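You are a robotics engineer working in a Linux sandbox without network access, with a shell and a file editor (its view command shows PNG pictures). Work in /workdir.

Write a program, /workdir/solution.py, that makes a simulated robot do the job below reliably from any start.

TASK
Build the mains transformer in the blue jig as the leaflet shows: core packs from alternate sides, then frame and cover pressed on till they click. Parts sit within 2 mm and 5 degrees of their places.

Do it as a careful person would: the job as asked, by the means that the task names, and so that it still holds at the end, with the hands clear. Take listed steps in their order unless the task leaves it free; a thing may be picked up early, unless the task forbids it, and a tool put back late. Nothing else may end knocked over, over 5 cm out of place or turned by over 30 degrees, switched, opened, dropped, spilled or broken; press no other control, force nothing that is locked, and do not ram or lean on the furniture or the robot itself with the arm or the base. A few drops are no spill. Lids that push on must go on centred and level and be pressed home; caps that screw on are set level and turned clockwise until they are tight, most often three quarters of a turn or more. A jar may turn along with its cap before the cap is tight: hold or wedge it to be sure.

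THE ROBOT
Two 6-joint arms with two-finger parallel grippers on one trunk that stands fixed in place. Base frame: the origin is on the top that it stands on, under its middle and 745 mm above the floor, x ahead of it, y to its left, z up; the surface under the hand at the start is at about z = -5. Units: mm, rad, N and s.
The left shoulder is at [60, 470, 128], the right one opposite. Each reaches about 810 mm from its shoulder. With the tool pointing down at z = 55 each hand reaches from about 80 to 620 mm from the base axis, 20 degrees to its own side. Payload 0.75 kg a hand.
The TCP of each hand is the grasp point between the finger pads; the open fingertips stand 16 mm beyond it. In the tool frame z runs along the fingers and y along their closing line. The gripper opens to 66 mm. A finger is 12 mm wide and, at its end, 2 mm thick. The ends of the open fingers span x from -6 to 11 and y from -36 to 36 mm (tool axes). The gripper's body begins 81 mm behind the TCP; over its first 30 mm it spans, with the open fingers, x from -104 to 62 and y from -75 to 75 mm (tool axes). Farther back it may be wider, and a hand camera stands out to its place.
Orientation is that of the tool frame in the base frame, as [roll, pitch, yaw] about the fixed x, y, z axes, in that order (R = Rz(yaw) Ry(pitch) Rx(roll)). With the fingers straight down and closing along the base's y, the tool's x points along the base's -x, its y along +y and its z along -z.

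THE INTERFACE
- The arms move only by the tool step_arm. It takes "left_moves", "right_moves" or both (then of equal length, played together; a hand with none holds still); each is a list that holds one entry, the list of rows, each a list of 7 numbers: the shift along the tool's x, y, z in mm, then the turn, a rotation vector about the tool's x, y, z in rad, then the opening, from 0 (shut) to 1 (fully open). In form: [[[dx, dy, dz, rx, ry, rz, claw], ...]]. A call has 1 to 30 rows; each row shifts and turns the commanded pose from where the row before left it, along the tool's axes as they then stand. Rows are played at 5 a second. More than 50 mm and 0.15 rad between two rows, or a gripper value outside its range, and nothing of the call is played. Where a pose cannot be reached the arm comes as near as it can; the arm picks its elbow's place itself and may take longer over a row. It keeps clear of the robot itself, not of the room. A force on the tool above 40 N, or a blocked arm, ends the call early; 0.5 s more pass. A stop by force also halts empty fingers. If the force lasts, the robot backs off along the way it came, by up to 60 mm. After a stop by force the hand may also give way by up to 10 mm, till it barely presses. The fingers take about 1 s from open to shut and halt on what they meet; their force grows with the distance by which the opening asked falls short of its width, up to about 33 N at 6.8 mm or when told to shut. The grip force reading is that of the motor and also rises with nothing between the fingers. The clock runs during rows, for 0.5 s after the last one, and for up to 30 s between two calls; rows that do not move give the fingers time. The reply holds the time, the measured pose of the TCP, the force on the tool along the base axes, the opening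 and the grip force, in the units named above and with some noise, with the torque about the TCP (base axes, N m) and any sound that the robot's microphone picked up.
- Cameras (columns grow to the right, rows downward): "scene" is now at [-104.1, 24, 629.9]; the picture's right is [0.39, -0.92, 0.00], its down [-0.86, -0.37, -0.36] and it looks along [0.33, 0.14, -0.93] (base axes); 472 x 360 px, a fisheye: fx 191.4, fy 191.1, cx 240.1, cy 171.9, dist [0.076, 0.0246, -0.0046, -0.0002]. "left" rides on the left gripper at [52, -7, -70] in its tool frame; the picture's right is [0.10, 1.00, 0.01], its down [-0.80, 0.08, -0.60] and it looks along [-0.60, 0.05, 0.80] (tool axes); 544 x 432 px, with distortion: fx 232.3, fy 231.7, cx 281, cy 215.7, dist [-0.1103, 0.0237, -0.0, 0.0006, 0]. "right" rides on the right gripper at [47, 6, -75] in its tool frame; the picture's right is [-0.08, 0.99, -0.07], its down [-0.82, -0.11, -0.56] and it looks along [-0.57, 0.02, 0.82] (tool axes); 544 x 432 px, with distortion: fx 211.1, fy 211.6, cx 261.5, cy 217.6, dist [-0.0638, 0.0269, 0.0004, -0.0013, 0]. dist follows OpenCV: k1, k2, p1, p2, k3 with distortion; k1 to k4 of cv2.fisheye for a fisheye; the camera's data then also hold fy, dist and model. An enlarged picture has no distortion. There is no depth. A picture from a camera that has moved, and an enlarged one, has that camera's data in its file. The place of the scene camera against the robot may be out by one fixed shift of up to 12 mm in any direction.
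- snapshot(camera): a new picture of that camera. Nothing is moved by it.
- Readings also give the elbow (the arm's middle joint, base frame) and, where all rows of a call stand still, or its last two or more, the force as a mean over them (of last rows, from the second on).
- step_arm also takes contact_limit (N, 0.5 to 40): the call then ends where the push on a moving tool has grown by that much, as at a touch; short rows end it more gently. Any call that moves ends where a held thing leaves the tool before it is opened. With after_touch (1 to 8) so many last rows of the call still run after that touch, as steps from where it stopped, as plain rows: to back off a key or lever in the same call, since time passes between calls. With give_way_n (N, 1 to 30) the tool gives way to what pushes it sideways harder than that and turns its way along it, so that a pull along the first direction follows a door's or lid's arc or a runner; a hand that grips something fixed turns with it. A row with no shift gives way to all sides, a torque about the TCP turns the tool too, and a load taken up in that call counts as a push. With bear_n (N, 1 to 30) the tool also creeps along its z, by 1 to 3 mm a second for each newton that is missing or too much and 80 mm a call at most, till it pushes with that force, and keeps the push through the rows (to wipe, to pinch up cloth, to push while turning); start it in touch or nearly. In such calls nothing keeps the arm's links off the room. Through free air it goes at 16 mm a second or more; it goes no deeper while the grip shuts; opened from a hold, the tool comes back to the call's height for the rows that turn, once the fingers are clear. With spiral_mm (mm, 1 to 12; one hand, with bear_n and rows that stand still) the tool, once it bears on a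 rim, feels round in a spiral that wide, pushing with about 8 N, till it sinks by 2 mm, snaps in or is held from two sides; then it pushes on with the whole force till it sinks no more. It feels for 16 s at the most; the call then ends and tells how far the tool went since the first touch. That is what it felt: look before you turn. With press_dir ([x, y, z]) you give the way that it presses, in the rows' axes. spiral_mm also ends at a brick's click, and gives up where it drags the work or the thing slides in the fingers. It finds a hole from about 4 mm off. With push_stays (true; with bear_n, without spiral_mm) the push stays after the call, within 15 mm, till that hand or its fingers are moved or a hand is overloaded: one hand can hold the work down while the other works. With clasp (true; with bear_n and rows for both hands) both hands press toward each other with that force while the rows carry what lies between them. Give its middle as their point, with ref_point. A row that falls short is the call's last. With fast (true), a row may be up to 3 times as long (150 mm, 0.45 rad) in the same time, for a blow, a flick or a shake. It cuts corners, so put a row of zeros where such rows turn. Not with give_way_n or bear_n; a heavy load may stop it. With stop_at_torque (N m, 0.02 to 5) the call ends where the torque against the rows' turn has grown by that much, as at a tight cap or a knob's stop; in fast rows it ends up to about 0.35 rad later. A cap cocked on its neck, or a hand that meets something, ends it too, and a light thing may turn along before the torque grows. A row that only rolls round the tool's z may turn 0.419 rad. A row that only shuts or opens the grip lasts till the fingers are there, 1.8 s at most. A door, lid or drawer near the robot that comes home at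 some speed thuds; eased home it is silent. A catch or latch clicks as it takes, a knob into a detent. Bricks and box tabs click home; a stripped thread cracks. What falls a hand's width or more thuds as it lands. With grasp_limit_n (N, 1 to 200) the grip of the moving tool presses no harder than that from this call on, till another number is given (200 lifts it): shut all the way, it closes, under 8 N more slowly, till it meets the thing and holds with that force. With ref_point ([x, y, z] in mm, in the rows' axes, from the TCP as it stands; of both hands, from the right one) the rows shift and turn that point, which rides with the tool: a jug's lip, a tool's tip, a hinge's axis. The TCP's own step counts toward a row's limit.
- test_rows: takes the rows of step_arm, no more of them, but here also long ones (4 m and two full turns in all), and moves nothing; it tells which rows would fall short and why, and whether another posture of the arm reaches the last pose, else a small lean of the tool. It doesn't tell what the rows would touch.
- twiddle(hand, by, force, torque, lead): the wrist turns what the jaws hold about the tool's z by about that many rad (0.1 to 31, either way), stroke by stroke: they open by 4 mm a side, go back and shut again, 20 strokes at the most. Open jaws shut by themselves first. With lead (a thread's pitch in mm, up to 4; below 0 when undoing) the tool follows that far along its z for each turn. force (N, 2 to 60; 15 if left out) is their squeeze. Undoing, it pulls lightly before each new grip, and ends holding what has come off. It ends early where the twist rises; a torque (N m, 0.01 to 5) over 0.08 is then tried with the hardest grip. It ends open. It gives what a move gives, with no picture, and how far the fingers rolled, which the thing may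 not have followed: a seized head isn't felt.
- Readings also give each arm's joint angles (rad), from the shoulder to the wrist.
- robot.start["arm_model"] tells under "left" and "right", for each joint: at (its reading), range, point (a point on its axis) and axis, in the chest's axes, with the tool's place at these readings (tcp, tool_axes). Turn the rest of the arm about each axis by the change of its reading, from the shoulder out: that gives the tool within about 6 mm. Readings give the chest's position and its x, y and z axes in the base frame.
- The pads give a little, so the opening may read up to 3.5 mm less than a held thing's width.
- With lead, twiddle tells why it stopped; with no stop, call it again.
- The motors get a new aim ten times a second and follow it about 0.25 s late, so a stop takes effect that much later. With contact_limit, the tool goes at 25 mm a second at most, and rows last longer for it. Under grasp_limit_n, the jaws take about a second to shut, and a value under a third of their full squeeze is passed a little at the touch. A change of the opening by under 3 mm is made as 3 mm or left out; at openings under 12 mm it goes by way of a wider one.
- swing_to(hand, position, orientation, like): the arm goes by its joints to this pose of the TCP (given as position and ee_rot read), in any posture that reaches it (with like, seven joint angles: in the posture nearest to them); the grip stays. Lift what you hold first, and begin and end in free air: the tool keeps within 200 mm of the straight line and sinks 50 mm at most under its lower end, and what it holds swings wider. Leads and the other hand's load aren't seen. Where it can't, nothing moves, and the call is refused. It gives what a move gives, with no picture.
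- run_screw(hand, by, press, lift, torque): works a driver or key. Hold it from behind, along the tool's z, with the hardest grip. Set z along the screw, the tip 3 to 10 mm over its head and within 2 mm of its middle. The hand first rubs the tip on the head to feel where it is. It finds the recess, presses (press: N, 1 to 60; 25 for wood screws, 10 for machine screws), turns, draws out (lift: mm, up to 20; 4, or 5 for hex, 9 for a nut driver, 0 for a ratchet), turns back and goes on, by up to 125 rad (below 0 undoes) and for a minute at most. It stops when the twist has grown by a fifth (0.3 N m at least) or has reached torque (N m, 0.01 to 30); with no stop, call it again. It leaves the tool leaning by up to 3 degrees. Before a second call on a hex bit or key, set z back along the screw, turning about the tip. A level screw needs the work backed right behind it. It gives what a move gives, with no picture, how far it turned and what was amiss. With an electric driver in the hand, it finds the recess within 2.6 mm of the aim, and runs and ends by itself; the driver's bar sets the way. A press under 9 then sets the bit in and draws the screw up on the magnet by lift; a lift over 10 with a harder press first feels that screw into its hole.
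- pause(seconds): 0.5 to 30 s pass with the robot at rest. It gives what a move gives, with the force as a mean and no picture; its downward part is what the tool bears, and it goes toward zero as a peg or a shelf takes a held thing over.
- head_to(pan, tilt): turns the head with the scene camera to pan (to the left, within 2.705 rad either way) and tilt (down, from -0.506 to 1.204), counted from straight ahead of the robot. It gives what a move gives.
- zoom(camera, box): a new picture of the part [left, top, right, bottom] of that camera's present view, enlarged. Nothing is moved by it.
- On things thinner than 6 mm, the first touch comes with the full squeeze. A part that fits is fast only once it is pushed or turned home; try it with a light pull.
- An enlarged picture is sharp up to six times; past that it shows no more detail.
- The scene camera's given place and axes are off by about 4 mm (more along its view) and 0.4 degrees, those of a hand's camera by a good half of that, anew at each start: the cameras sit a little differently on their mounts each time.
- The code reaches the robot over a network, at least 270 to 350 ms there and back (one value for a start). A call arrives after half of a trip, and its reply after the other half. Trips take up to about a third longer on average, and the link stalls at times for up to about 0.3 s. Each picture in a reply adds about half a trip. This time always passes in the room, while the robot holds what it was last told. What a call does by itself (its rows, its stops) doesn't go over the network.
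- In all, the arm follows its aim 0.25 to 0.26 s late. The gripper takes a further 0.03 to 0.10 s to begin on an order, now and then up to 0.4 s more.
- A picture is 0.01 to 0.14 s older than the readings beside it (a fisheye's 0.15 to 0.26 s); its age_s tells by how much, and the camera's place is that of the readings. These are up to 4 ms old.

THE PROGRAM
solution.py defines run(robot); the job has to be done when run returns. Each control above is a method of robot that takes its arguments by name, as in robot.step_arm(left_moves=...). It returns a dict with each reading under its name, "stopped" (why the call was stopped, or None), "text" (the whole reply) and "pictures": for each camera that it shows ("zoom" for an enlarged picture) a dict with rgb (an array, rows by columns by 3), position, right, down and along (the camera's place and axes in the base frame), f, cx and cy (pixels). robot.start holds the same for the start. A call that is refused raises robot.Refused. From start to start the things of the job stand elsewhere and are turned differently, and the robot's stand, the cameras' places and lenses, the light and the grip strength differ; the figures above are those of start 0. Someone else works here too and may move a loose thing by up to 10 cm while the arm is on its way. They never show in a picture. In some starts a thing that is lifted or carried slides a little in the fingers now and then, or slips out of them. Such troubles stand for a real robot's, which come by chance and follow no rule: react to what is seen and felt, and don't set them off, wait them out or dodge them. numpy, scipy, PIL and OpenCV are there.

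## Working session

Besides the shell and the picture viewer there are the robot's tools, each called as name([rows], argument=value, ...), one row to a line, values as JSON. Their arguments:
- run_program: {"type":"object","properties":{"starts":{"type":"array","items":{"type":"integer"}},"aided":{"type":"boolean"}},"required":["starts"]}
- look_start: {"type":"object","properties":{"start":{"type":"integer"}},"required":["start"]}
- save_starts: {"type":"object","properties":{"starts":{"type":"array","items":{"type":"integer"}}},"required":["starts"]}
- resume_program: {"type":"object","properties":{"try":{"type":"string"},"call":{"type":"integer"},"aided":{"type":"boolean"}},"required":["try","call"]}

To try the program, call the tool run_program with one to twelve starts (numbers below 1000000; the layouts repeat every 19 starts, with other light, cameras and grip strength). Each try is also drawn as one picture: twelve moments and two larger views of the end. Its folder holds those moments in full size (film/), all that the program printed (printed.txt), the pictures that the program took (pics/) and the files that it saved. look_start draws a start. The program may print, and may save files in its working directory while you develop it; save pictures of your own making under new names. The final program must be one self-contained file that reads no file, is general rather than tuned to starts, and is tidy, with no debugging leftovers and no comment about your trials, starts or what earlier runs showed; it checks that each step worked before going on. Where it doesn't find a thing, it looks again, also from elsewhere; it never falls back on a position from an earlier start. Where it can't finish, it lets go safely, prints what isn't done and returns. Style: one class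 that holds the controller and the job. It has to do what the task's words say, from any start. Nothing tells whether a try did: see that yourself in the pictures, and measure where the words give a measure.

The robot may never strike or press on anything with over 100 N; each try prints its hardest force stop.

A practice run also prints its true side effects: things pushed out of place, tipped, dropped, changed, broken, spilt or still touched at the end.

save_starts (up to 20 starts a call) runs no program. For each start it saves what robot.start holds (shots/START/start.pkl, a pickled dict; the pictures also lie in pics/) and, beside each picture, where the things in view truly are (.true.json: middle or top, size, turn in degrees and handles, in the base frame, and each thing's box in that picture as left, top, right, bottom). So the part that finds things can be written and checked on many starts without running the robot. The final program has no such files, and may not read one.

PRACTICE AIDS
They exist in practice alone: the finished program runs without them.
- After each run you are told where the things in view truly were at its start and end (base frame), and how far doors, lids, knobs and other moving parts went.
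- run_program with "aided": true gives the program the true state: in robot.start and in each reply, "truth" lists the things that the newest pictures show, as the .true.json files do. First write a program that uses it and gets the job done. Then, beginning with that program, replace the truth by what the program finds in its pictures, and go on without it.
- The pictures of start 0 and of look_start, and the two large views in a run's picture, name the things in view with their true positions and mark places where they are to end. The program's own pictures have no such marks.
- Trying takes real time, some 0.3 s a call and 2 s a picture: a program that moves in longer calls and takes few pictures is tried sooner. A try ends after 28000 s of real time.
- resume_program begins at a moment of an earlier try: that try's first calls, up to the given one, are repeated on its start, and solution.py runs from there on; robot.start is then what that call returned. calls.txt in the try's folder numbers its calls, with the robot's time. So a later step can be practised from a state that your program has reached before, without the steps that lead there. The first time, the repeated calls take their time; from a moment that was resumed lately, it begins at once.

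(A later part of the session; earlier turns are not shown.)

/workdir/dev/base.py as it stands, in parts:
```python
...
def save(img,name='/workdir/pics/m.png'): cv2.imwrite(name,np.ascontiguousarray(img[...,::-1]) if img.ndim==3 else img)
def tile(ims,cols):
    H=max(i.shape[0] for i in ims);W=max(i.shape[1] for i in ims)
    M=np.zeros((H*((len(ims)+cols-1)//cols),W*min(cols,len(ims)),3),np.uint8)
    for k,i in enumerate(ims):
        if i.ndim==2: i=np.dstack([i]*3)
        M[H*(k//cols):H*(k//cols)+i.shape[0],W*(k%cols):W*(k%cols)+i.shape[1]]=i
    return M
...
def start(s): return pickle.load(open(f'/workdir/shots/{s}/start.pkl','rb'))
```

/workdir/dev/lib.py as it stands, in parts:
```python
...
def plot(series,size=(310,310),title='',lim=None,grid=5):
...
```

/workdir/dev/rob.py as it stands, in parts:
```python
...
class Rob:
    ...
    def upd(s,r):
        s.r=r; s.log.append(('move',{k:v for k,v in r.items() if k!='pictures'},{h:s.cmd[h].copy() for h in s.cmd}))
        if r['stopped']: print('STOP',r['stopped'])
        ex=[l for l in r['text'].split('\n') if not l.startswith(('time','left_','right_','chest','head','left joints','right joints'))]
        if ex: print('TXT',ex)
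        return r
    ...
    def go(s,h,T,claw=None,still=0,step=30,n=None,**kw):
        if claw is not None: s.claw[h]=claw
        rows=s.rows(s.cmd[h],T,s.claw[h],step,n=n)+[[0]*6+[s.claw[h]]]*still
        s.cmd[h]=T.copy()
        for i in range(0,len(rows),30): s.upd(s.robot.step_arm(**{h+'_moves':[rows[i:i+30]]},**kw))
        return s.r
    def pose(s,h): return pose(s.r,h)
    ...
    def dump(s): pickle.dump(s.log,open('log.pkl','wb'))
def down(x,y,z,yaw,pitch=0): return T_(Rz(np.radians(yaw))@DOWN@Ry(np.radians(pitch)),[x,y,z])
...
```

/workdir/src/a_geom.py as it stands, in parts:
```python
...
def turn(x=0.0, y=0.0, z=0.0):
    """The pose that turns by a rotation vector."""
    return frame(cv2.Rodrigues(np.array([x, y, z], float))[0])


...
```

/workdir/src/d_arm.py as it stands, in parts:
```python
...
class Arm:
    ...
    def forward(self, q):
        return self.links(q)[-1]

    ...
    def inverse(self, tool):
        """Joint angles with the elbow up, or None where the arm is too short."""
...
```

View /workdir/pics/m.png

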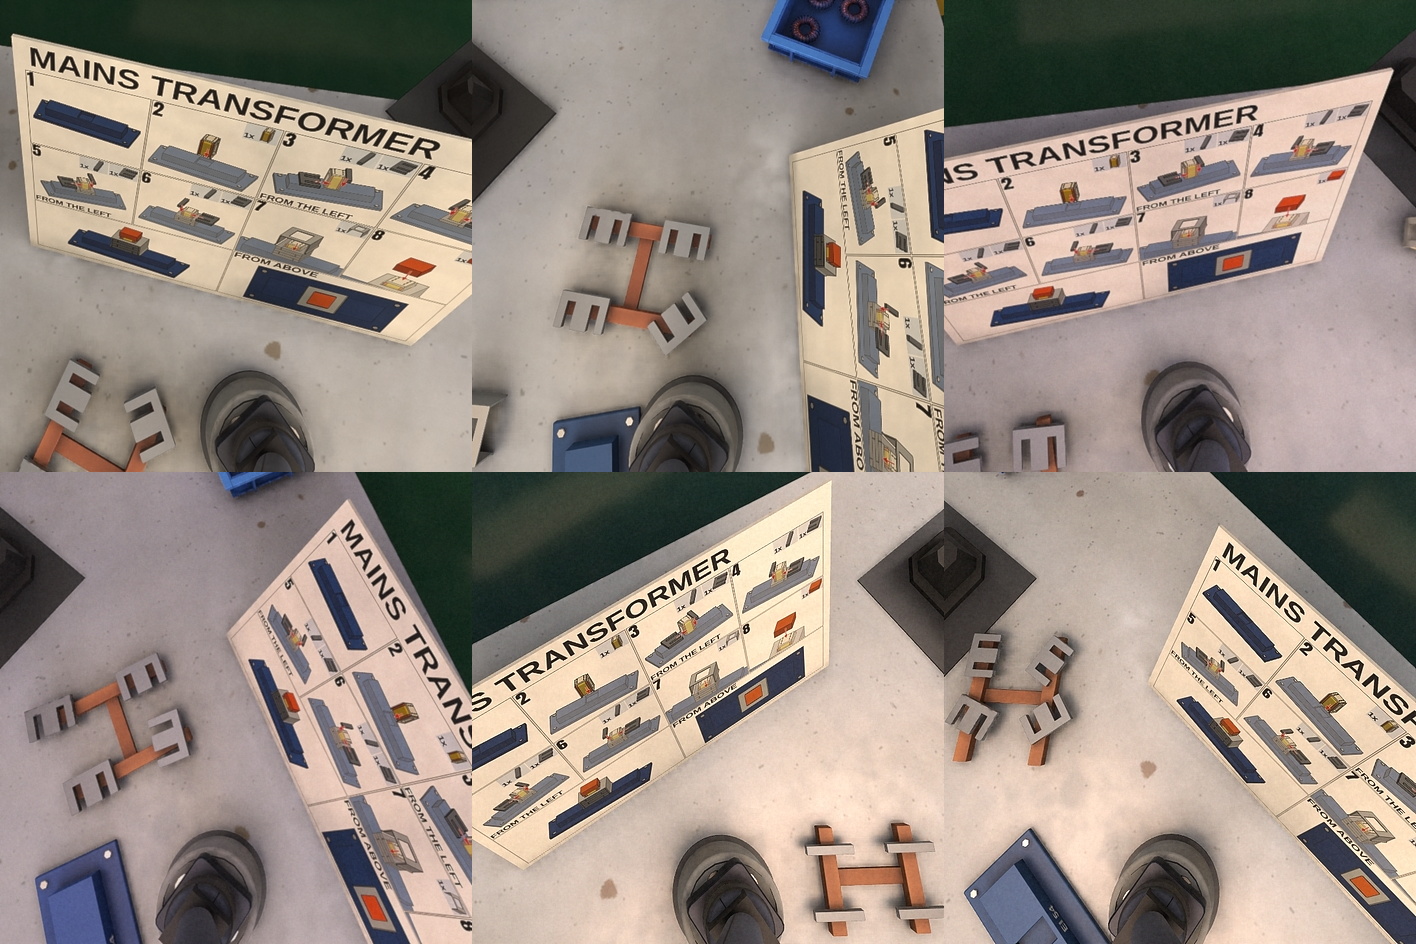

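```bash
cd /workdir && cat > solution.py <<'EOF'
import sys; sys.path.insert(0,'/workdir/dev')
from rob import *
import lib
def run(robot):
    b=Rob(robot); h='right'
    arm=lib.Arm(robot.start['arm_model'][h],[0,0,128])
    print(arm.range)
    out=[]
    def play(qs,tag):
        rows=[]
        for q in qs:
            T=arm.forward(q); rows+=b.rows(b.cmd[h],T,1,n=1); b.cmd[h]=T
        b.upd(robot.step_arm(right_moves=[rows]))
        out.append((tag,np.array(qs),arm.inverse(b.pose(h)),np.delete(b.r[h+'_joint angles'],2),b.r['text']))
        return out[-1][2]
    try:
        T=down(200,-60,100,70)
        b.go(h,T,still=2)
        r=b.upd(robot.swing_to(hand=h,position=list(map(float,T[:3,3])),orientation=list(map(float,Rot.from_matrix(T[:3,:3]).as_euler('xyz')))))
        print(r['text'])
        q0=arm.inverse(b.cmd[h]); D=np.array([6,12,6,5,4,10])*1e-3
        play([q0+D*1.5*(1-k/12)*(-1)**k for k in range(12)]+[q0],'d')
        for j in range(6):
            kick=np.zeros(6); kick[1 if j!=1 else 0]=8e-3 if j!=1 else 4e-3
            e=np.eye(6)[j]*1e-3; n=int(D[j]*1e3)
            for k in [*range(n-3,n+12),*range(14-n,-n-1,-1),0]:
                q=q0+k*e; play([q+kick/2,q-kick/2] if j!=1 else [q+kick,q-kick*.5],f'r{j}')
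    finally: pickle.dump(out,open('out.pkl','wb'))
    for j in range(6):
        O=[o for o in out if o[0]==f'r{j}']
        print(j,'cmd',' '.join(f'{(o[1][-1][j]-q0[j])*1e3:5.1f}' for o in O))
        print(j,'got',' '.join(f'{(o[2][j]-q0[j])*1e3:5.1f}' for o in O))
EOF
```

```text
(no output)
```

run_program(starts=[0], aided=true)

```text
start 0: the program ran to its end; ended at 233 s after 189 calls; force stops 0; side effects: none; picture: runs/012_start0/film.png
truly, at the start (base frame, mm): mains coil middle [338.0, 232.0, 23.0], turned 157.0 degrees; e-shaped core pack middle [-100.0, -210.0, 13.0], turned 28.0 degrees; straight core pack middle [241.0, 66.0, 13.0], turned 152.0 degrees; e-shaped core pack middle [-21.0, -169.0, 13.0], turned 28.0 degrees; straight core pack middle [306.0, 115.0, 13.0], turned 123.0 degrees; e-shaped core pack middle [-143.0, -128.0, 13.0], turned 28.0 degrees; straight core pack middle [200.0, 116.0, 13.0], turned 123.0 degrees; e-shaped core pack middle [-75.0, -79.0, 13.0], turned -104.0 degrees; straight core pack middle [282.0, 155.0, 13.0], turned -83.0 degrees; clamp frame middle [124.0, -189.0, 13.0], turned 32.0 degrees; terminal cover middle [243.0, 409.0, 3.0], turned 55.0 degrees; short pack rest middle [253.0, 115.0, 2.0], turned 33.0 degrees
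truly, at the end (base frame, mm): mains coil middle [338.0, 232.0, 23.0], turned 157.0 degrees; e-shaped core pack middle [-100.0, -210.0, 13.0], turned 28.0 degrees; straight core pack middle [241.0, 66.0, 13.0], turned 152.0 degrees; e-shaped core pack middle [-21.0, -169.0, 13.0], turned 28.0 degrees; straight core pack middle [306.0, 115.0, 13.0], turned 123.0 degrees; e-shaped core pack middle [-143.0, -128.0, 13.0], turned 28.0 degrees; straight core pack middle [200.0, 116.0, 13.0], turned 123.0 degrees; e-shaped core pack middle [-75.0, -79.0, 13.0], turned -104.0 degrees; straight core pack middle [282.0, 155.0, 13.0], turned -83.0 degrees; clamp frame middle [124.0, -189.0, 13.0], turned 32.0 degrees; terminal cover middle [243.0, 409.0, 3.0], turned 55.0 degrees; short pack rest middle [253.0, 115.0, 2.0], turned 33.0 degrees; long pack rest middle [-84.0, -149.0, 2.0], turned 28.0 degrees; leaflet middle [-189.0, 127.0, 134.0], turned 40.0 degrees
.0, 1.587, 0.0, 1.246, 0.023]
right_elbow: [109.0, -327.8, 394.1]
chest position: [-0.1, 0.1, 128.0]
chest axes: [[1.0, 0.0, 0.0], [0.0, 1.0, 0.0], [0.0, 0.0, 1.0]]
head pan, tilt: [0.405, 1.201]
0 cmd   3.0   4.0   5.0   6.0   7.0   8.0   9.0  10.0  11.0  12.0  13.0  14.0  15.0  16.0  17.0   8.0   7.0   6.0   5.0   4.0   3.0   2.0   1.0   0.0  -1.0  -2.0  -3.0  -4.0  -5.0  -6.0   0.0
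0 got  -1.4  -1.8  -0.4   1.8   1.9   3.9   4.0   6.1   5.9   5.9   7.1   6.9   8.3   8.5  10.8  10.5  11.2  10.6  10.8  10.8   8.7   9.3   7.2   4.8   5.2   5.2   5.1   3.3   1.2   1.5   1.9
1 cmd   9.0  10.0  11.0  12.0  13.0  14.0  15.0  16.0  17.0  18.0  19.0  20.0  21.0  22.0  23.0   2.0   1.0   0.0  -1.0  -2.0  -3.0  -4.0  -5.0  -6.0  -7.0  -8.0  -9.0 -10.0 -11.0 -12.0   0.0
1 got  19.1  22.0  21.7  21.7  21.7  21.6  21.6  22.3  22.6  22.6  22.6  23.0  25.8  27.5  26.7  26.7  26.7  26.7  26.0  27.2  23.7  23.7  23.7  24.3  23.1  20.4  20.3  21.0  20.2  15.4  14.9
2 cmd   3.0   4.0   5.0   6.0   7.0   8.0   9.0  10.0  11.0  12.0  13.0  14.0  15.0  16.0  17.0   8.0   7.0   6.0   5.0   4.0   3.0   2.0   1.0   0.0  -1.0  -2.0  -3.0  -4.0  -5.0  -6.0   0.0
2 got   8.3   8.9   9.4  10.8  10.2   9.5  13.3  15.5  15.4  15.8  14.8  15.3  18.0  18.2  20.4  19.6  20.4  18.7  15.9  16.4  14.5  12.0  12.7  11.0  10.8  11.2  10.8   9.1   4.0   1.6   2.5
3 cmd   2.0   3.0   4.0   5.0   6.0   7.0   8.0   9.0  10.0  11.0  12.0  13.0  14.0  15.0  16.0   9.0   8.0   7.0   6.0   5.0   4.0   3.0   2.0   1.0   0.0  -1.0  -2.0  -3.0  -4.0  -5.0   0.0
3 got  -1.2   1.1   1.1   1.1   4.3   4.3   6.4   6.4   6.4   7.3   9.6   9.6   9.6  11.8  11.7  11.8  11.7  11.7   6.4   4.3   4.3   4.3   4.3  -1.2  -1.1  -1.1  -1.1  -1.1  -1.1  -1.1  -1.1
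4 cmd   1.0   2.0   3.0   4.0   5.0   6.0   7.0   8.0   9.0  10.0  11.0  12.0  13.0  14.0  15.0  10.0   9.0   8.0   7.0   6.0   5.0   4.0   3.0   2.0   1.0   0.0  -1.0  -2.0  -3.0  -4.0   0.0
4 got   6.3   6.3   6.5   6.4   8.3  10.4  12.7  10.4  13.4  14.2  14.3  14.3  19.2  17.3  20.7  17.4  17.7  17.7  14.7  11.4  11.0  11.0   6.7   6.8   2.7   3.6   3.2   5.3   6.4   3.3   1.8
5 cmd   7.0   8.0   9.0  10.0  11.0  12.0  13.0  14.0  15.0  16.0  17.0  18.0  19.0  20.0  21.0   4.0   3.0   2.0   1.0   0.0  -1.0  -2.0  -3.0  -4.0  -5.0  -6.0  -7.0  -8.0  -9.0 -10.0   0.0
5 got   1.8   5.8   5.5   7.6   7.6   7.7  11.3  11.4  13.3  13.2  16.1  17.0  17.0  17.1  17.2  12.5  12.5   7.1   7.2   7.1   7.3   4.1   2.0   2.1   2.2   2.1   2.0  -3.3  -3.3  -3.3  -4.4
```

```bash
cd /workdir/dev && head -c 1500 ../runs/012_start0/printed.txt; python -c "
from lib import *
out=pickle.load(open('../runs/012_start0/out.pkl','rb'))
arm=Arm(start(0)['arm_model']['right'],[0,0,128])
q0=out[0][1][-1]
for o in out:
    if o[0] in('r3','r5'):
        T=arm.forward(o[1][-1]); e=Rotation.from_matrix(T[:3,:3]).as_euler('xyz')
        print(o[0],np.round((o[1][-1]-q0)*1e3)[[3,5]],np.round((o[2]-q0)*1e3,1),np.round((o[3]-q0)*1e3,1),T[:3,3].round(1),(e*1e3).round(0))
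"; tail -5 ../runs/012_start0/calls.txt
```

```text
[[-3.05  3.05]
 [-1.82  1.22]
 [ 0.03  3.11]
 [-3.05  3.05]
 [-1.83  2.2 ]
 [-3.05  3.05]]
time: 4.3
left_position: [301.1, 428.4, 317.8]
left_ee_rot: [3.138, -0.018, -3.141]
left_force: [-1.8, 0.7, -1.0]
left_wrist_torque: [0.06, -0.12, 0.01]
left_opening: 65.9
left_grip_force: 0.0
left_joint angles: [0.171, -0.325, 0.0, 1.604, 0.0, 1.88, 0.169]
left_elbow: [22.1, 477.0, 431.1]
right_position: [201.1, -61.9, 95.9]
right_ee_rot: [-3.14, -0.011, -1.927]
right_force: [0.6, 1.3, 2.1]
right_wrist_torque: [-0.09, -0.02, -0.05]
right_opening: 65.9
right_grip_force: 0.0
right_joint angles: [1.237, 0.319, 0.0, 1.587, 0.0, 1.246, 0.023]
right_elbow: [109.0, -327.8, 394.1]
chest position: [-0.1, 0.1, 128.0]
chest axes: [[1.0, 0.0, 0.0], [0.0, 1.0, 0.0], [0.0, 0.0, 1.0]]
head pan, tilt: [0.405, 1.201]
0 cmd   3.0   4.0   5.0   6.0   7.0   8.0   9.0  10.0  11.0  12.0  13.0  14.0  15.0  16.0  17.0   8.0   7.0   6.0   5.0   4.0   3.0   2.0   1.0   0.0  -1.0  -2.0  -3.0  -4.0  -5.0  -6.0   0.0
0 got  -1.4  -1.8  -0.4   1.8   1.9   3.9   4.0   6.1   5.9   5.9   7.1   6.9   8.3   8.5  10.8  10.5  11.2  10.6  10.8  10.8   8.7   9.3   7.2   4.8   5.2   5.2   5.1   3.3   1.2   1.5   1.9
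1 cmd   9.0  10.0  11.0  12.0  13.0  14.0  15.0  16.0  17.0  18.0  19.0  20.0  21.0  22.0  23.0   2.0   1.0   0.0  -1.0  -2.0  -3.0  -4.0  -5.0  -6.0  -7.0  -8.0  -9.0 -10.0 -11.0 -12.0   0.0
1 got  19.1  22.0  21.7  21.7  21.7  21.6  21.6  22.3  22.6  22.6  22.6  23.0  25.8  27.5  26.7  26.7  26.7  26.7  26.0  2r3 [2. 0.] [ 1.7 15.3  3.5 -1.2  2.2  0.2] [ 1.3 15.8  2.8 -2.   2.8 -1. ] [199.7 -59.8 101.7] [ 3140.     4. -1920.]
r3 [3. 0.] [ 1.4 16.1  2.3  1.1  6.6 -0.8] [ 1.3 15.8  2.8  0.   5.8 -1. ] [199.5 -59.7 101.7] [ 3139.     4. -1921.]
r3 [4. 0.] [ 1.2 15.7  3.   1.1  4.3 -1. ] [ 1.3 15.8  2.8  0.   3.8 -1. ] [199.3 -59.7 101.7] [ 3138.     4. -1921.]
r3 [5. 0.] [ 1.3 15.7  3.4  1.1  5.9 -0.9] [ 1.3 15.8  2.8  2.   5.8 -1. ] [199.1 -59.6 101.7] [ 3137.     4. -1921.]
r3 [6. 0.] [ 0.7 15.6  3.6  4.3  6.8 -0.5] [ 1.3 15.8  2.8  3.   7.8 -1. ] [199.  -59.5 101.7] [ 3136.     4. -1922.]
r3 [7. 0.] [ 0.8 14.6  5.   4.3  4.3 -0.5] [ 1.3 15.8  2.8  3.   5.8 -1. ] [198.8 -59.5 101.7] [ 3135.     4. -1922.]
r3 [8. 0.] [ 1.5 14.9  4.6  6.4  2.4 -0.4] [ 1.3 15.8  2.8  5.   3.8 -1. ] [198.6 -59.4 101.7] [ 3134.     4. -1922.]
r3 [9. 0.] [ 1.5 14.9  4.6  6.4  2.4 -0.4] [ 1.3 15.8  2.8  5.   3.8 -1. ] [198.4 -59.3 101.7] [ 3133.     4. -1923.]
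r3 [10.  0.] [ 1.5 15.4  3.7  6.4  4.7 -0.4] [ 1.3 15.8  2.8  5.   5.8 -1. ] [198.2 -59.3 101.7] [ 3132.     4. -1923.]
r3 [11.  0.] [ 1.6 15.1  4.1  7.3 -3.4 -0.6] [ 1.3 15.8  2.8  7.  -3.2 -1. ] [198.1 -59.2 101.7] [ 3131.     4. -1923.]
r3 [12.  0.] [ 2.3 15.4  3.5  9.6  2.   1.4] [ 1.3 15.8  4.8 10.   2.8 -1. ] [197.9 -59.2 101.7] [ 3130.     4. -1924.]
r3 [13.  0.] [ 2.4 16.   2.8  9.6  4.   1.5] [ 1.3 15.8  4.8 10.   2.8 -1. ] [197.7 -59.1 101.7] [ 3129.     4. -1924.]
r3 [14.  0.] [ 2.3 15.7  3.3  9.6  3.8  1.4] [ 1.3 15.8  4.8 10.   2.8 -1. ] [197.5 -59.  101.8] [ 3128.     4. -1924.]
r3 [15.  0.] [ 1.7 16.2  3.7 11.8  5.9  0.1] [ 1.3 15.8  4.8 12.   5.8 -1. ] [197.3 -59.  101.8] [ 3127.     4. -1925.]
r3 [16.  0.] [ 1.6 15.6  4.6 11.7  3.6 -0.9] [ 1.3 15.8  4.8 12.   5.8 -1. ] [197.2 -58.9 101.8] [ 3126.     4. -1925.]
r3 [9. 0.] [ 1.6 16.8  2.8 11.8  7.2  0.1] [ 1.3 15.8  4.8 12.   5.8 -1. ] [198.4 -59.3 101.7] [ 3133.     4. -1923.]
r3 [8. 0.] [ 1.6 15.6  4.6 11.7  3.6 -0.9] [ 1.3 15.8  4.8 12.   3.8 -1. ] [198.6 -59.4 101.7] [ 3134.     4. -1922.]
r3 [7. 0.] [ 1.8 15.5  4.7 11.7  3.6 -0.7] [ 1.3 15.8  4.8 12.   5.8 -1. ] [198.8 -59.5 101.7] [ 3135.     4. -1922.]
r3 [6. 0.] [ 2.  15.   4.7  6.4  3.2  0.2] [ 1.3 15.8  4.8  7.   3.8 -1. ] [199.  -59.5 101.7] [ 3136.     4. -1922.]
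r3 [5. 0.] [ 2.1 15.4  4.   4.3  3.4  0.9] [ 1.3 15.8  4.8  5.   2.8 -1. ] [199.1 -59.6 101.7] [ 3137.     4. -1921.]
r3 [4. 0.] [ 2.2 15.7  3.6  4.3  3.6  0.9] [ 1.3 15.8  4.8  5.   2.8 -1. ] [199.3 -59.7 101.7] [ 3138.     4. -1921.]
r3 [3. 0.] [ 2.1 15.4  4.   4.3  3.4  0.9] [ 1.3 15.8  4.8  5.   2.8 -1. ] [199.5 -59.7 101.7] [ 3139.     4. -1921.]
r3 [2. 0.] [ 2.3 14.8  5.   4.3  1.1  1. ] [ 1.3 15.8  4.8  5.   2.8 -1. ] [199.7 -59.8 101.7] [ 3140.     4. -1920.]
r3 [1. 0.] [ 2.1 15.4  4.5 -1.2  4.1  0.6] [ 1.3 15.8  4.8  0.   5.8 -1. ] [199.9 -59.8 101.7] [ 3141.     4. -1920.]
r3 [0. 0.] [ 1.8 15.8  4.  -1.1  6.3  0.3] [ 1.3 15.8  4.8 -2.   5.8 -1. ] [200.  -59.9 101.7] [ 3142.     4. -1920.]
r3 [-1.  0.] [ 1.9 15.1  5.  -1.1  5.9  0.4] [ 1.3 15.8  4.8 -2.   7.8 -1. ] [200.2 -60.  101.7] [-3141.     4. -1920.]
r3 [-2.  0.] [ 2.  15.4  4.6 -1.1  6.1  0.5] [ 1.3 15.8  4.8 -2.   7.8 -1. ] [200.4 -60.  101.7] [-3140.     4. -1919.]
r3 [-3.  0.] [ 2.  15.2  4.4 -1.1  6.4  0.5] [ 1.3 15.8  4.8 -2.   7.8 -1. ] [200.6 -60.1 101.7] [-3139.     4. -1919.]
r3 [-4.  0.] [ 1.9 15.   4.9 -1.1  6.2  0.4] [ 1.3 15.8  4.8 -2.   7.8 -1. ] [200.8 -60.1 101.7] [-3138.     4. -1919.]
r3 [-5.  0.] [ 2.  15.2  4.4 -1.1  6.4  0.5] [ 1.3 15.8  4.8 -2.   7.8 -1. ] [200.9 -60.2 101.7] [-3137.     4. -1918.]
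r3 [0. 0.] [ 1.9 15.   4.9 -1.1  6.2  0.4] [ 1.3 15.8  4.8 -2.   7.8 -1. ] [200.  -59.9 101.7] [ 3142.     4. -1920.]
r5 [0. 7.] [ 1.7 19.1 -1.   0.1  2.8  1.8] [ 1.3 19.8 -1.2  0.   3.8  1. ] [200.  -59.9 101.7] [ 3141.     4. -1927.]
r5 [0. 8.] [ 2.3 19.7 -2.9 -1.1  6.2  5.8] [ 1.3 19.8 -1.2  0.   3.8  4. ] [200.  -59.9 101.7] [ 3141.     4. -1928.]
r5 [0. 9.] [ 2.  19.8 -2.7 -1.2  2.   5.5] [ 1.3 19.8 -1.2  0.   0.8  4. ] [200.  -59.9 101.7] [ 3141.     4. -1929.]
r5 [ 0. 10.] [ 2.1 19.1 -1.6 -1.1  1.6  7.6] [ 1.3 19.8 -1.2  0.   2.8  6. ] [200.  -59.9 101.7] [ 3141.     4. -1930.]
r5 [ 0. 11.] [ 2.1 19.1 -1.6 -1.1  1.6  7.6] [ 1.3 19.8 -1.2  0.   2.8  6. ] [200.  -59.9 101.7] [ 3141.     4. -1931.]
r5 [ 0. 12.] [ 2.2 19.4 -2.1 -1.1  1.7  7.7] [ 1.3 19.8 -1.2  0.   2.8  6. ] [200.  -59.9 101.7] [ 3141.     4. -1932.]
r5 [ 0. 13.] [ 1.9 19.7 -2.6 -1.   3.9 11.3] [ 1.3 19.8 -1.2  0.   2.8 10. ] [200.  -59.9 101.7] [ 3141.     4. -1933.]
r5 [ 0. 14.] [ 1.9 19.5 -2.2 -1.1  1.8 11.4] [ 1.3 19.8 -1.2  0.   0.8 10. ] [200.  -59.9 101.7] [ 3141.     4. -1934.]
r5 [ 0. 15.] [ 1.8 19.2 -1.8 -1.   1.6 13.3] [ 1.3 19.8 -1.2  0.   2.8 11. ] [200.  -59.9 101.7] [ 3141.     4. -1935.]
r5 [ 0. 16.] [ 1.8 18.9 -1.3 -1.   1.5 13.2] [ 1.3 19.8 -1.2  0.   2.8 11. ] [200.  -59.9 101.7] [ 3141.     4. -1936.]
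r5 [ 0. 17.] [ 2.1 18.2 -0.2  0.5  6.  16.1] [ 1.3 19.8 -1.2  0.   7.8 15. ] [200.  -59.9 101.7] [ 3141.     4. -1937.]
r5 [ 0. 18.] [ 2.  18.7 -1.   0.3  5.3 17. ] [ 1.3 19.8 -1.2  0.   3.8 15. ] [200.  -59.9 101.7] [ 3141.     4. -1938.]
r5 [ 0. 19.] [ 2.  18.7 -1.   0.3  5.3 17. ] [ 1.3 19.8 -1.2  0.   5.8 15. ] [200.  -59.9 101.7] [ 3141.     4. -1939.]
r5 [ 0. 20.] [ 2.  18.   0.1  0.3  4.9 17.1] [ 1.3 19.8 -1.2  0.   5.8 15. ] [200.  -59.9 101.7] [ 3141.     4. -1940.]
r5 [ 0. 21.] [ 2.1 18.3 -0.3  0.3  5.1 17.2] [ 1.3 19.8 -1.2  0.   5.8 15. ] [200.  -59.9 101.7] [ 3141.     4. -1941.]
r5 [0. 4.] [ 2.1 18.4 -0.5 -0.8  8.1 12.5] [ 1.3 19.8 -1.2  0.   9.8 11. ] [200.  -59.9 101.7] [ 3141.     4. -1924.]
r5 [0. 3.] [ 2.1 18.4 -0.5 -0.8  8.1 12.5] [ 1.3 19.8 -1.2  0.   7.8 11. ] [200.  -59.9 101.7] [ 3142.     4. -1923.]
r5 [0. 2.] [ 1.7 19.1 -0.8 -0.9  9.7  7.1] [ 1.3 19.8 -1.2  0.  10.8  6. ] [200.  -59.9 101.7] [ 3142.     4. -1922.]
r5 [0. 1.] [ 1.8 19.2 -1.6 -0.9 10.5  7.2] [ 1.3 19.8 -2.2  0.  10.8  6. ] [200.  -59.9 101.7] [ 3142.     4. -1921.]
r5 [0. 0.] [ 1.7 19.4 -2.6 -0.9 11.3  7.1] [ 1.3 19.8 -2.2  0.  12.8  6. ] [200.  -59.9 101.7] [ 3142.     4. -1920.]
r5 [ 0. -1.] [ 1.9 18.3 -1.4 -1.   7.2  7.3] [ 1.3 19.8 -2.2  0.   9.8  6. ] [200.  -59.9 101.7] [ 3142.     4. -1919.]
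r5 [ 0. -2.] [ 1.7 19.7 -4.6 -1.   9.9  4.1] [ 1.3 19.8 -4.2  0.   9.8  3. ] [200.  -59.9 101.7] [ 3142.     4. -1918.]
r5 [ 0. -3.] [ 1.5 19.4 -4.6 -1.2  8.2  2. ] [ 1.3 19.8 -4.2 -2.   7.8  1. ] [200.  -59.9 101.7] [ 3142.     4. -1917.]
r5 [ 0. -4.] [ 1.6 18.7 -3.5 -1.1  7.8  2.1] [ 1.3 19.8 -4.2 -2.   7.8  1. ] [200.  -59.9 101.7] [ 3142.     4. -1916.]
r5 [ 0. -5.] [ 1.7 19.3 -4.4 -1.1  8.1  2.2] [ 1.3 19.8 -4.2 -2.   7.8  1. ] [200.  -59.9 101.7] [ 3142.     4. -1915.]
r5 [ 0. -6.] [ 1.7 19.  -4.  -1.1  8.   2.1] [ 1.3 19.8 -4.2 -2.   7.8  1. ] [200.  -59.9 101.7] [ 3142.     4. -1914.]
r5 [ 0. -7.] [ 1.5 18.2 -2.6 -1.2  5.5  2. ] [ 1.3 19.8 -4.2 -2.   7.8  1. ] [200.  -59.9 101.7] [ 3142.     4. -1913.]
r5 [ 0. -8.] [ 1.1 18.8 -3.6 -1.4  3.9 -3.3] [ 1.3 19.8 -4.2 -2.   3.8 -4. ] [200.  -59.9 101.7] [ 3142.     4. -1912.]
r5 [ 0. -9.] [ 1.1 18.7 -3.8 -1.4  4.2 -3.3] [ 1.3 19.8 -4.2 -2.   3.8 -4. ] [200.  -59.9 101.7] [ 3142.     4. -1911.]
r5 [  0. -10.] [ 1.1 18.7 -3.8 -1.4  4.2 -3.3] [ 1.3 19.8 -4.2 -2.   3.8 -4. ] [200.  -59.9 101.7] [ 3142.     4. -1910.]
r5 [0. 0.] [ 0.7 18.6 -3.7  1.   6.1 -4.4] [ 1.3 19.8 -4.2  0.   5.8 -4. ] [200.  -59.9 101.7] [ 3142.     4. -1920.]
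185 228.3 s step_arm
186 229.6 s step_arm
187 230.8 s step_arm
188 231.9 s step_arm
189 233.2 s step_arm
```

```bash
cd /workdir && cat > solution.py <<'EOF'
import sys; sys.path.insert(0,'/workdir/dev')
from rob import *
import lib
def run(robot):
    b=Rob(robot); h='right'
    arm=lib.Arm(robot.start['arm_model'][h],[0,0,128])
    out=[]
    def play(qs,tag,**kw):
        rows=[]
        for q in qs:
            T=arm.forward(q); rows+=b.rows(b.cmd[h],T,1,n=1); b.cmd[h]=T
        rows=[[0. if abs(x)<1e-9 else x for x in r] for r in rows]
        b.upd(robot.step_arm(right_moves=[rows],**kw))
        out.append((tag,np.array(qs),b.pose(h),np.delete(b.r[h+'_joint angles'],2),b.r['text']))
    try:
        T=down(200,-60,100,70)
        b.go(h,T,still=2)
        r=b.upd(robot.swing_to(hand=h,position=list(map(float,T[:3,3])),orientation=list(map(float,Rot.from_matrix(T[:3,:3]).as_euler('xyz')))))
        q0=arm.inverse(b.cmd[h]); D=np.array([6,12,6,5,4,10])*1e-3; E=np.eye(6)*1e-3
        play([q0+D*1.5*(1-k/12)*(-1)**k for k in range(12)]+[q0],'d')
        for k in range(16): play([q0],'zero')
        for k in range(16): play([q0+4*E[5],q0],'k5')
        for k in range(16): play([q0+5*E[0],q0],'k0')
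        for k in range(16): play([q0+5*E[1],q0],'k1')
        for k in range(16): play([q0+5*E[1],q0,q0],'k1s')
        R=[*range(0,16),*range(14,-16,-2),-10,-5,0]
        for k in R: play([q0+k*E[4]],'r4')
        for k in R: play([q0+k*E[4]]*3,'r4s')
        for k in R: play([q0+k*E[4]+5*E[0],q0+k*E[4]],'r4k0')
        for k in R: play([q0+k*E[4]],'r4cl',contact_limit=35)
        for k in R: play([q0+k*E[4]],'r4fast',fast=True)
        for k in R: play([q0+k*E[4]],'r4gw',give_way_n=30)
    finally: pickle.dump(out,open('out.pkl','wb'))
    rad=np.array([np.cos(q0[0]),np.sin(q0[0]),0])
    for tag in dict.fromkeys(o[0] for o in out):
        O=[o for o in out if o[0]==tag]
        print(tag,'j4',' '.join(f'{(o[3][4]-q0[4])*1e3:.0f}' for o in O))
EOF
```

```text
(no output)
```

run_program(starts=[0], aided=true)

```text
start 0: the program ran to its end; ended at 331 s after 287 calls; force stops 0; side effects: none; picture: runs/013_start0/film.png
truly, at the start (base frame, mm): mains coil middle [338.0, 232.0, 23.0], turned 157.0 degrees; e-shaped core pack middle [-100.0, -210.0, 13.0], turned 28.0 degrees; straight core pack middle [241.0, 66.0, 13.0], turned 152.0 degrees; e-shaped core pack middle [-21.0, -169.0, 13.0], turned 28.0 degrees; straight core pack middle [306.0, 115.0, 13.0], turned 123.0 degrees; e-shaped core pack middle [-143.0, -128.0, 13.0], turned 28.0 degrees; straight core pack middle [200.0, 116.0, 13.0], turned 123.0 degrees; e-shaped core pack middle [-75.0, -79.0, 13.0], turned -104.0 degrees; straight core pack middle [282.0, 155.0, 13.0], turned -83.0 degrees; clamp frame middle [124.0, -189.0, 13.0], turned 32.0 degrees; terminal cover middle [243.0, 409.0, 3.0], turned 55.0 degrees; short pack rest middle [253.0, 115.0,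 2.0], turned 33.0 degrees
truly, at the end (base frame, mm): mains coil middle [338.0, 232.0, 23.0], turned 157.0 degrees; e-shaped core pack middle [-100.0, -210.0, 13.0], turned 28.0 degrees; straight core pack middle [241.0, 66.0, 13.0], turned 152.0 degrees; e-shaped core pack middle [-21.0, -169.0, 13.0], turned 28.0 degrees; straight core pack middle [306.0, 115.0, 13.0], turned 123.0 degrees; e-shaped core pack middle [-143.0, -128.0, 13.0], turned 28.0 degrees; straight core pack middle [200.0, 116.0, 13.0], turned 123.0 degrees; e-shaped core pack middle [-75.0, -79.0, 13.0], turned -104.0 degrees; straight core pack middle [282.0, 155.0, 13.0], turned -83.0 degrees; clamp frame middle [124.0, -189.0, 13.0], turned 32.0 degrees; terminal cover middle [243.0, 409.0, 3.0], turned 55.0 degrees; short pack rest middle [253.0, 115.0, 2.0], turned 33.0 degrees; long pack rest middle [-84.0, -149.0, 2.0], turned 28.0 degrees; leaflet middle [-189.0, 127.0, 134.0], turned 40.0 degrees
d j4 1
zero j4 1 1 1 1 1 1 1 1 1 1 1 1 1 1 1 1
k5 j4 1 1 1 1 1 1 1 1 1 1 1 1 1 1 1 1
k0 j4 1 1 1 1 1 1 1 1 1 1 1 1 3 3 3 3
k1 j4 4 1 1 1 1 1 1 1 1 1 1 1 1 1 1 1
k1s j4 1 1 1 3 3 1 1 1 1 1 1 1 1 1 1 1
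r4 j4 1 1 1 1 1 1 4 4 4 6 6 6 17 17 17 17 17 17 18 6 8 8 10 10 6 6 -4 -4 -4 -4 -4 -4 -4 8
r4s j4 10 10 10 10 10 10 10 10 10 10 10 10 20 20 20 20 20 20 20 20 10 10 10 10 10 10 3 3 3 3 -13 -6 3 3
r4k0 j4 3 3 13 11 10 8 10 10 10 18 17 17 17 17 17 25 25 25 25 11 11 11 11 13 13 13 13 -3 -3 -3 -3 -3 6 4
r4cl j4 4 4 11 11 11 11 11 11 11 22 22 22 22 22 22 22 22 22 22 22 22 22 13 13 13 13 11 11 11 10 1 -1 4 11
r4fast j4 11 11 11 11 17 18 18 18 18 18 18 24 25 25 25 25 25 25 25 25 22 22 22 22 22 22 6 6 6 6 6 6 6 13
r4gw j4 13 13 13 13 13 20 20 20 20 20 20 20 29 29 29 29 29 29 29 27 27 27 27 20 20 20 20 13 13 13 13 11 10 13
```

```bash
cd /workdir/dev && python -c "
from lib import *
out=pickle.load(open('../runs/013_start0/out.pkl','rb'))
arm=Arm(start(0)['arm_model']['right'],[0,0,128])
q0=out[0][1][-1]; T0=arm.forward(q0); R=turn(z=q0[0])[:3,:3]
O=out[70:]
def loc(T): g=gap(T0,T); return np.r_[R.T@g[:3],R.T@g[3:]*1e3]
C=np.array([loc(arm.forward(o[1][-1])) for o in O]); M=np.array([loc(o[2]) for o in O]); J=np.array([(o[3]-q0)*1e3 for o in O])
x=np.arange(len(O))
ims=[plot([(x,C[:,k]),(x,M[:,k])],(1400,230),t,grid=(34,g)) for k,t,g in((0,'radial',1),(2,'z',1),(4,'pitch',5))]+[plot([(x,J[:,k]) for k in range(6)],(1400,230),'joints',grid=(34,5))]
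save(tile(ims,1))
"
```

```text
(no output)
```

View /workdir/pics/m.png

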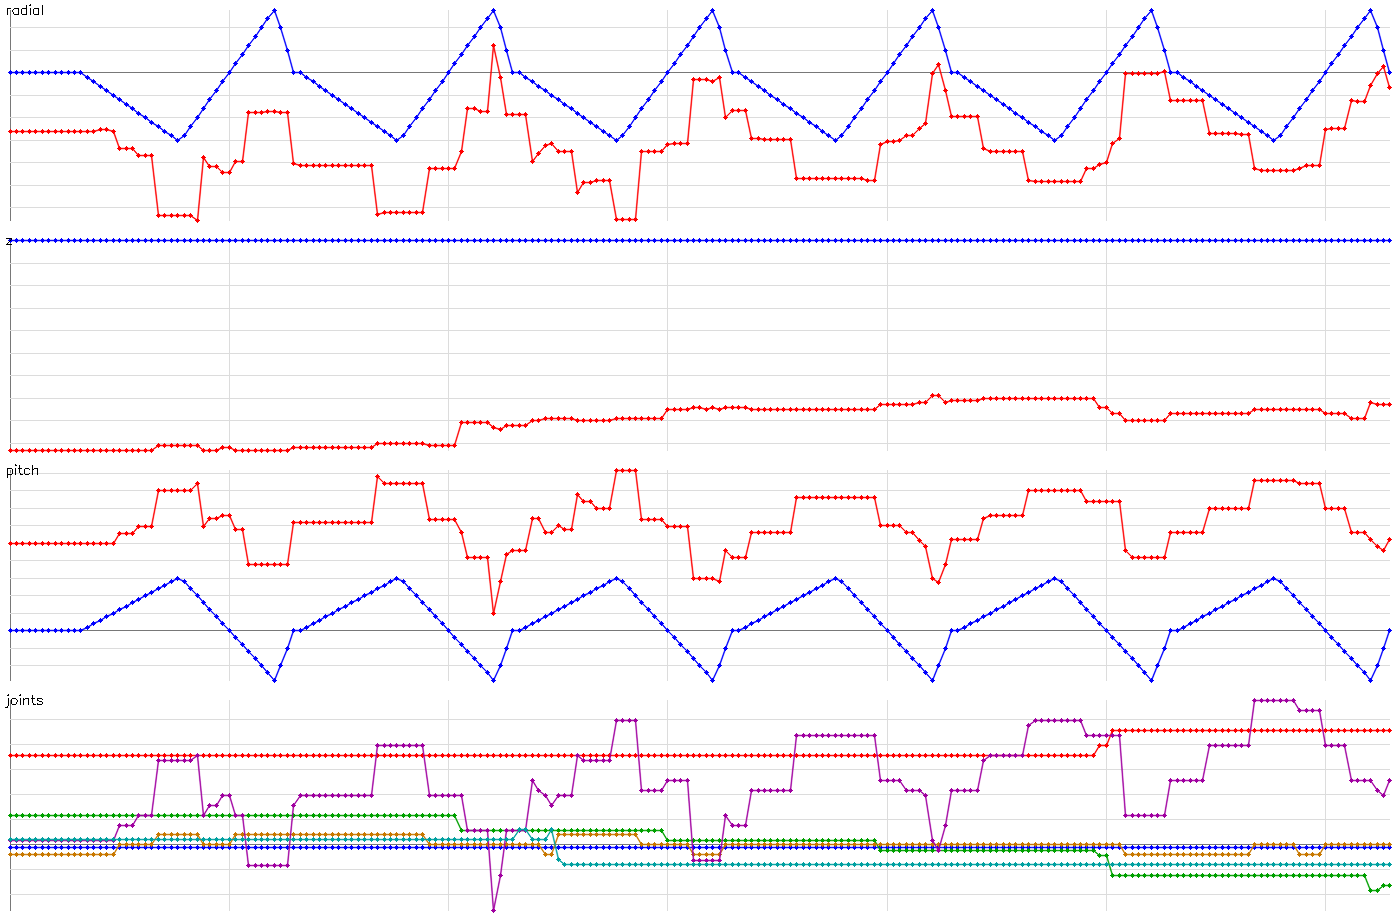

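```bash
cd /workdir && python - <<'EOF'
s=open('solution.py').read()
a=s.index("        r=b.upd(robot.swing_to"); e=s.index("    finally")
s=s[:a]+'''        q0=arm.inverse(b.cmd[h]); D=np.array([6,12,6,5,4,10])*1e-3; E=np.eye(6)*1e-3
        play([q0+D*1.5*(1-k/12)*(-1)**k for k in range(12)]+[q0],'d')
        R=[*range(0,16),*range(14,-16,-1),-10,-5,0]
        for k in R: play([q0+k*E[4]],'plain')
        for k in R: play([q0+k*E[4]+10*E[5],q0+k*E[4]],'k5_10')
        for k in R: play([q0+k*E[4]+40*E[5],q0+k*E[4]],'k5_40')
        for k in R: play([q0+k*E[4]+10*E[0],q0+k*E[4]],'k0_10')
        for k in R: play([q0+k*E[4]+14*E[1],q0+k*E[4]],'k1_14')
        for k in R: play([q0+k*E[4]+20*E[4],q0+k*E[4]+10*E[4],q0+k*E[4]],'k4_20')
        for k in R: play([q0+k*E[3]],'plain3')
'''+s[e:]
open('solution.py','w').write(s)
EOF
```

```text
(no output)
```

run_program(starts=[0], aided=true)

```text
start 0: the program ran to its end; ended at 412 s after 345 calls; force stops 0; side effects: none; picture: runs/014_start0/film.png
truly, at the start (base frame, mm): mains coil middle [338.0, 232.0, 23.0], turned 157.0 degrees; e-shaped core pack middle [-100.0, -210.0, 13.0], turned 28.0 degrees; straight core pack middle [241.0, 66.0, 13.0], turned 152.0 degrees; e-shaped core pack middle [-21.0, -169.0, 13.0], turned 28.0 degrees; straight core pack middle [306.0, 115.0, 13.0], turned 123.0 degrees; e-shaped core pack middle [-143.0, -128.0, 13.0], turned 28.0 degrees; straight core pack middle [200.0, 116.0, 13.0], turned 123.0 degrees; e-shaped core pack middle [-75.0, -79.0, 13.0], turned -104.0 degrees; straight core pack middle [282.0, 155.0, 13.0], turned -83.0 degrees; clamp frame middle [124.0, -189.0, 13.0], turned 32.0 degrees; terminal cover middle [243.0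, 409.0, 3.0], turned 55.0 degrees; short pack rest middle [253.0, 115.0, 2.0], turned 33.0 degrees
truly, at the end (base frame, mm): mains coil middle [338.0, 232.0, 23.0], turned 157.0 degrees; e-shaped core pack middle [-100.0, -210.0, 13.0], turned 28.0 degrees; straight core pack middle [241.0, 66.0, 13.0], turned 152.0 degrees; e-shaped core pack middle [-21.0, -169.0, 13.0], turned 28.0 degrees; straight core pack middle [306.0, 115.0, 13.0], turned 123.0 degrees; e-shaped core pack middle [-143.0, -128.0, 13.0], turned 28.0 degrees; straight core pack middle [200.0, 116.0, 13.0], turned 123.0 degrees; e-shaped core pack middle [-75.0, -79.0, 13.0], turned -104.0 degrees; straight core pack middle [282.0, 155.0, 13.0], turned -83.0 degrees; clamp frame middle [124.0, -189.0, 13.0], turned 32.0 degrees; terminal cover middle [243.0, 409.0, 3.0], turned 55.0 degrees; short pack rest middle [253.0, 115.0, 2.0], turned 33.0 degrees; long pack rest middle [-84.0, -149.0, 2.0], turned 28.0 degrees; leaflet middle [-189.0, 127.0, 134.0], turned 40.0 degrees
d j4 -4
plain j4 -6 -6 -4 -4 -4 -4 4 4 4 4 4 4 4 4 13 13 13 13 13 13 13 13 4 4 4 4 4 4 4 4 -4 -4 -4 -4 -6 -6 -6 -6 -6 -6 -15 -17 -17 -17 -18 -18 -20 -15 -8
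k5_10 j4 -8 -8 -8 -8 1 1 3 1 4 8 8 8 8 8 8 8 8 8 8 8 8 8 6 6 6 6 6 6 -3 -3 -3 -3 -6 -6 -6 -6 -6 -6 -15 -15 -15 -15 -15 -18 -18 -18 -18 -11 -11
k5_40 j4 -3 -8 -3 1 -3 -3 6 4 4 6 1 8 8 8 10 11 6 6 6 3 4 4 1 1 -1 -3 -3 -3 -4 -6 -8 -8 -8 -10 -13 -11 -15 -15 -18 -18 -17 -18 -24 -17 -17 -18 -18 -11 -6
k0_10 j4 -10 -10 -8 3 3 1 3 1 -1 1 1 3 1 11 11 11 11 11 11 11 6 10 8 4 8 8 8 4 4 4 -8 -8 -1 -4 -4 -4 -4 -4 -10 -10 -10 -10 -13 -13 -13 -13 -13 -8 -6
k1_14 j4 1 -1 4 3 4 4 10 8 10 10 13 13 11 13 17 15 13 15 15 11 13 8 6 8 6 10 4 3 1 1 -1 3 -3 -3 -4 -4 -6 -10 -15 -13 -15 -15 -15 -13 -15 -15 -15 -11 -4
k4_20 j4 3 4 4 1 6 10 8 3 10 10 11 8 6 15 17 18 10 6 15 11 6 11 8 3 6 4 4 3 1 -3 -4 1 -3 -3 -3 -10 -13 -3 -10 -13 -10 -11 -15 -18 -11 -15 -8 -11 -6
plain3 j4 -6 -6 -6 -6 -3 -3 -3 -3 -3 -3 -3 -3 -6 -6 -6 -6 -6 -6 -6 -6 -6 -6 -6 -4 -4 -3 -3 -3 -3 1 1 -4 -4 -4 -4 -4 -8 -6 -6 -6 -6 -6 -6 -4 -4 -4 -4 -4 -6
```

```bash
cd /workdir/dev && python -c "
from lib import *
out=pickle.load(open('../runs/014_start0/out.pkl','rb'))
arm=Arm(start(0)['arm_model']['right'],[0,0,128])
q0=out[0][1][-1]; T0=arm.forward(q0); R=turn(z=q0[0])[:3,:3]
O=out[1:]
def loc(T): g=gap(T0,T); return np.r_[R.T@g[:3],R.T@g[3:]*1e3]
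C=np.array([loc(arm.forward(o[1][-1])) for o in O]); M=np.array([loc(o[2]) for o in O]); J=np.array([(o[3]-q0)*1e3 for o in O])
x=np.arange(len(O))
ims=[plot([(x,C[:,k]),(x,M[:,k])],(1400,200),t,grid=(49,g)) for k,t,g in((0,'radial',1),(3,'roll',5),(4,'pitch',5))]+[plot([(x,J[:,k]) for k in range(6)],(1400,230),'joints',grid=(49,5))]
save(tile(ims,1))
"
```

```text
(no output)
```

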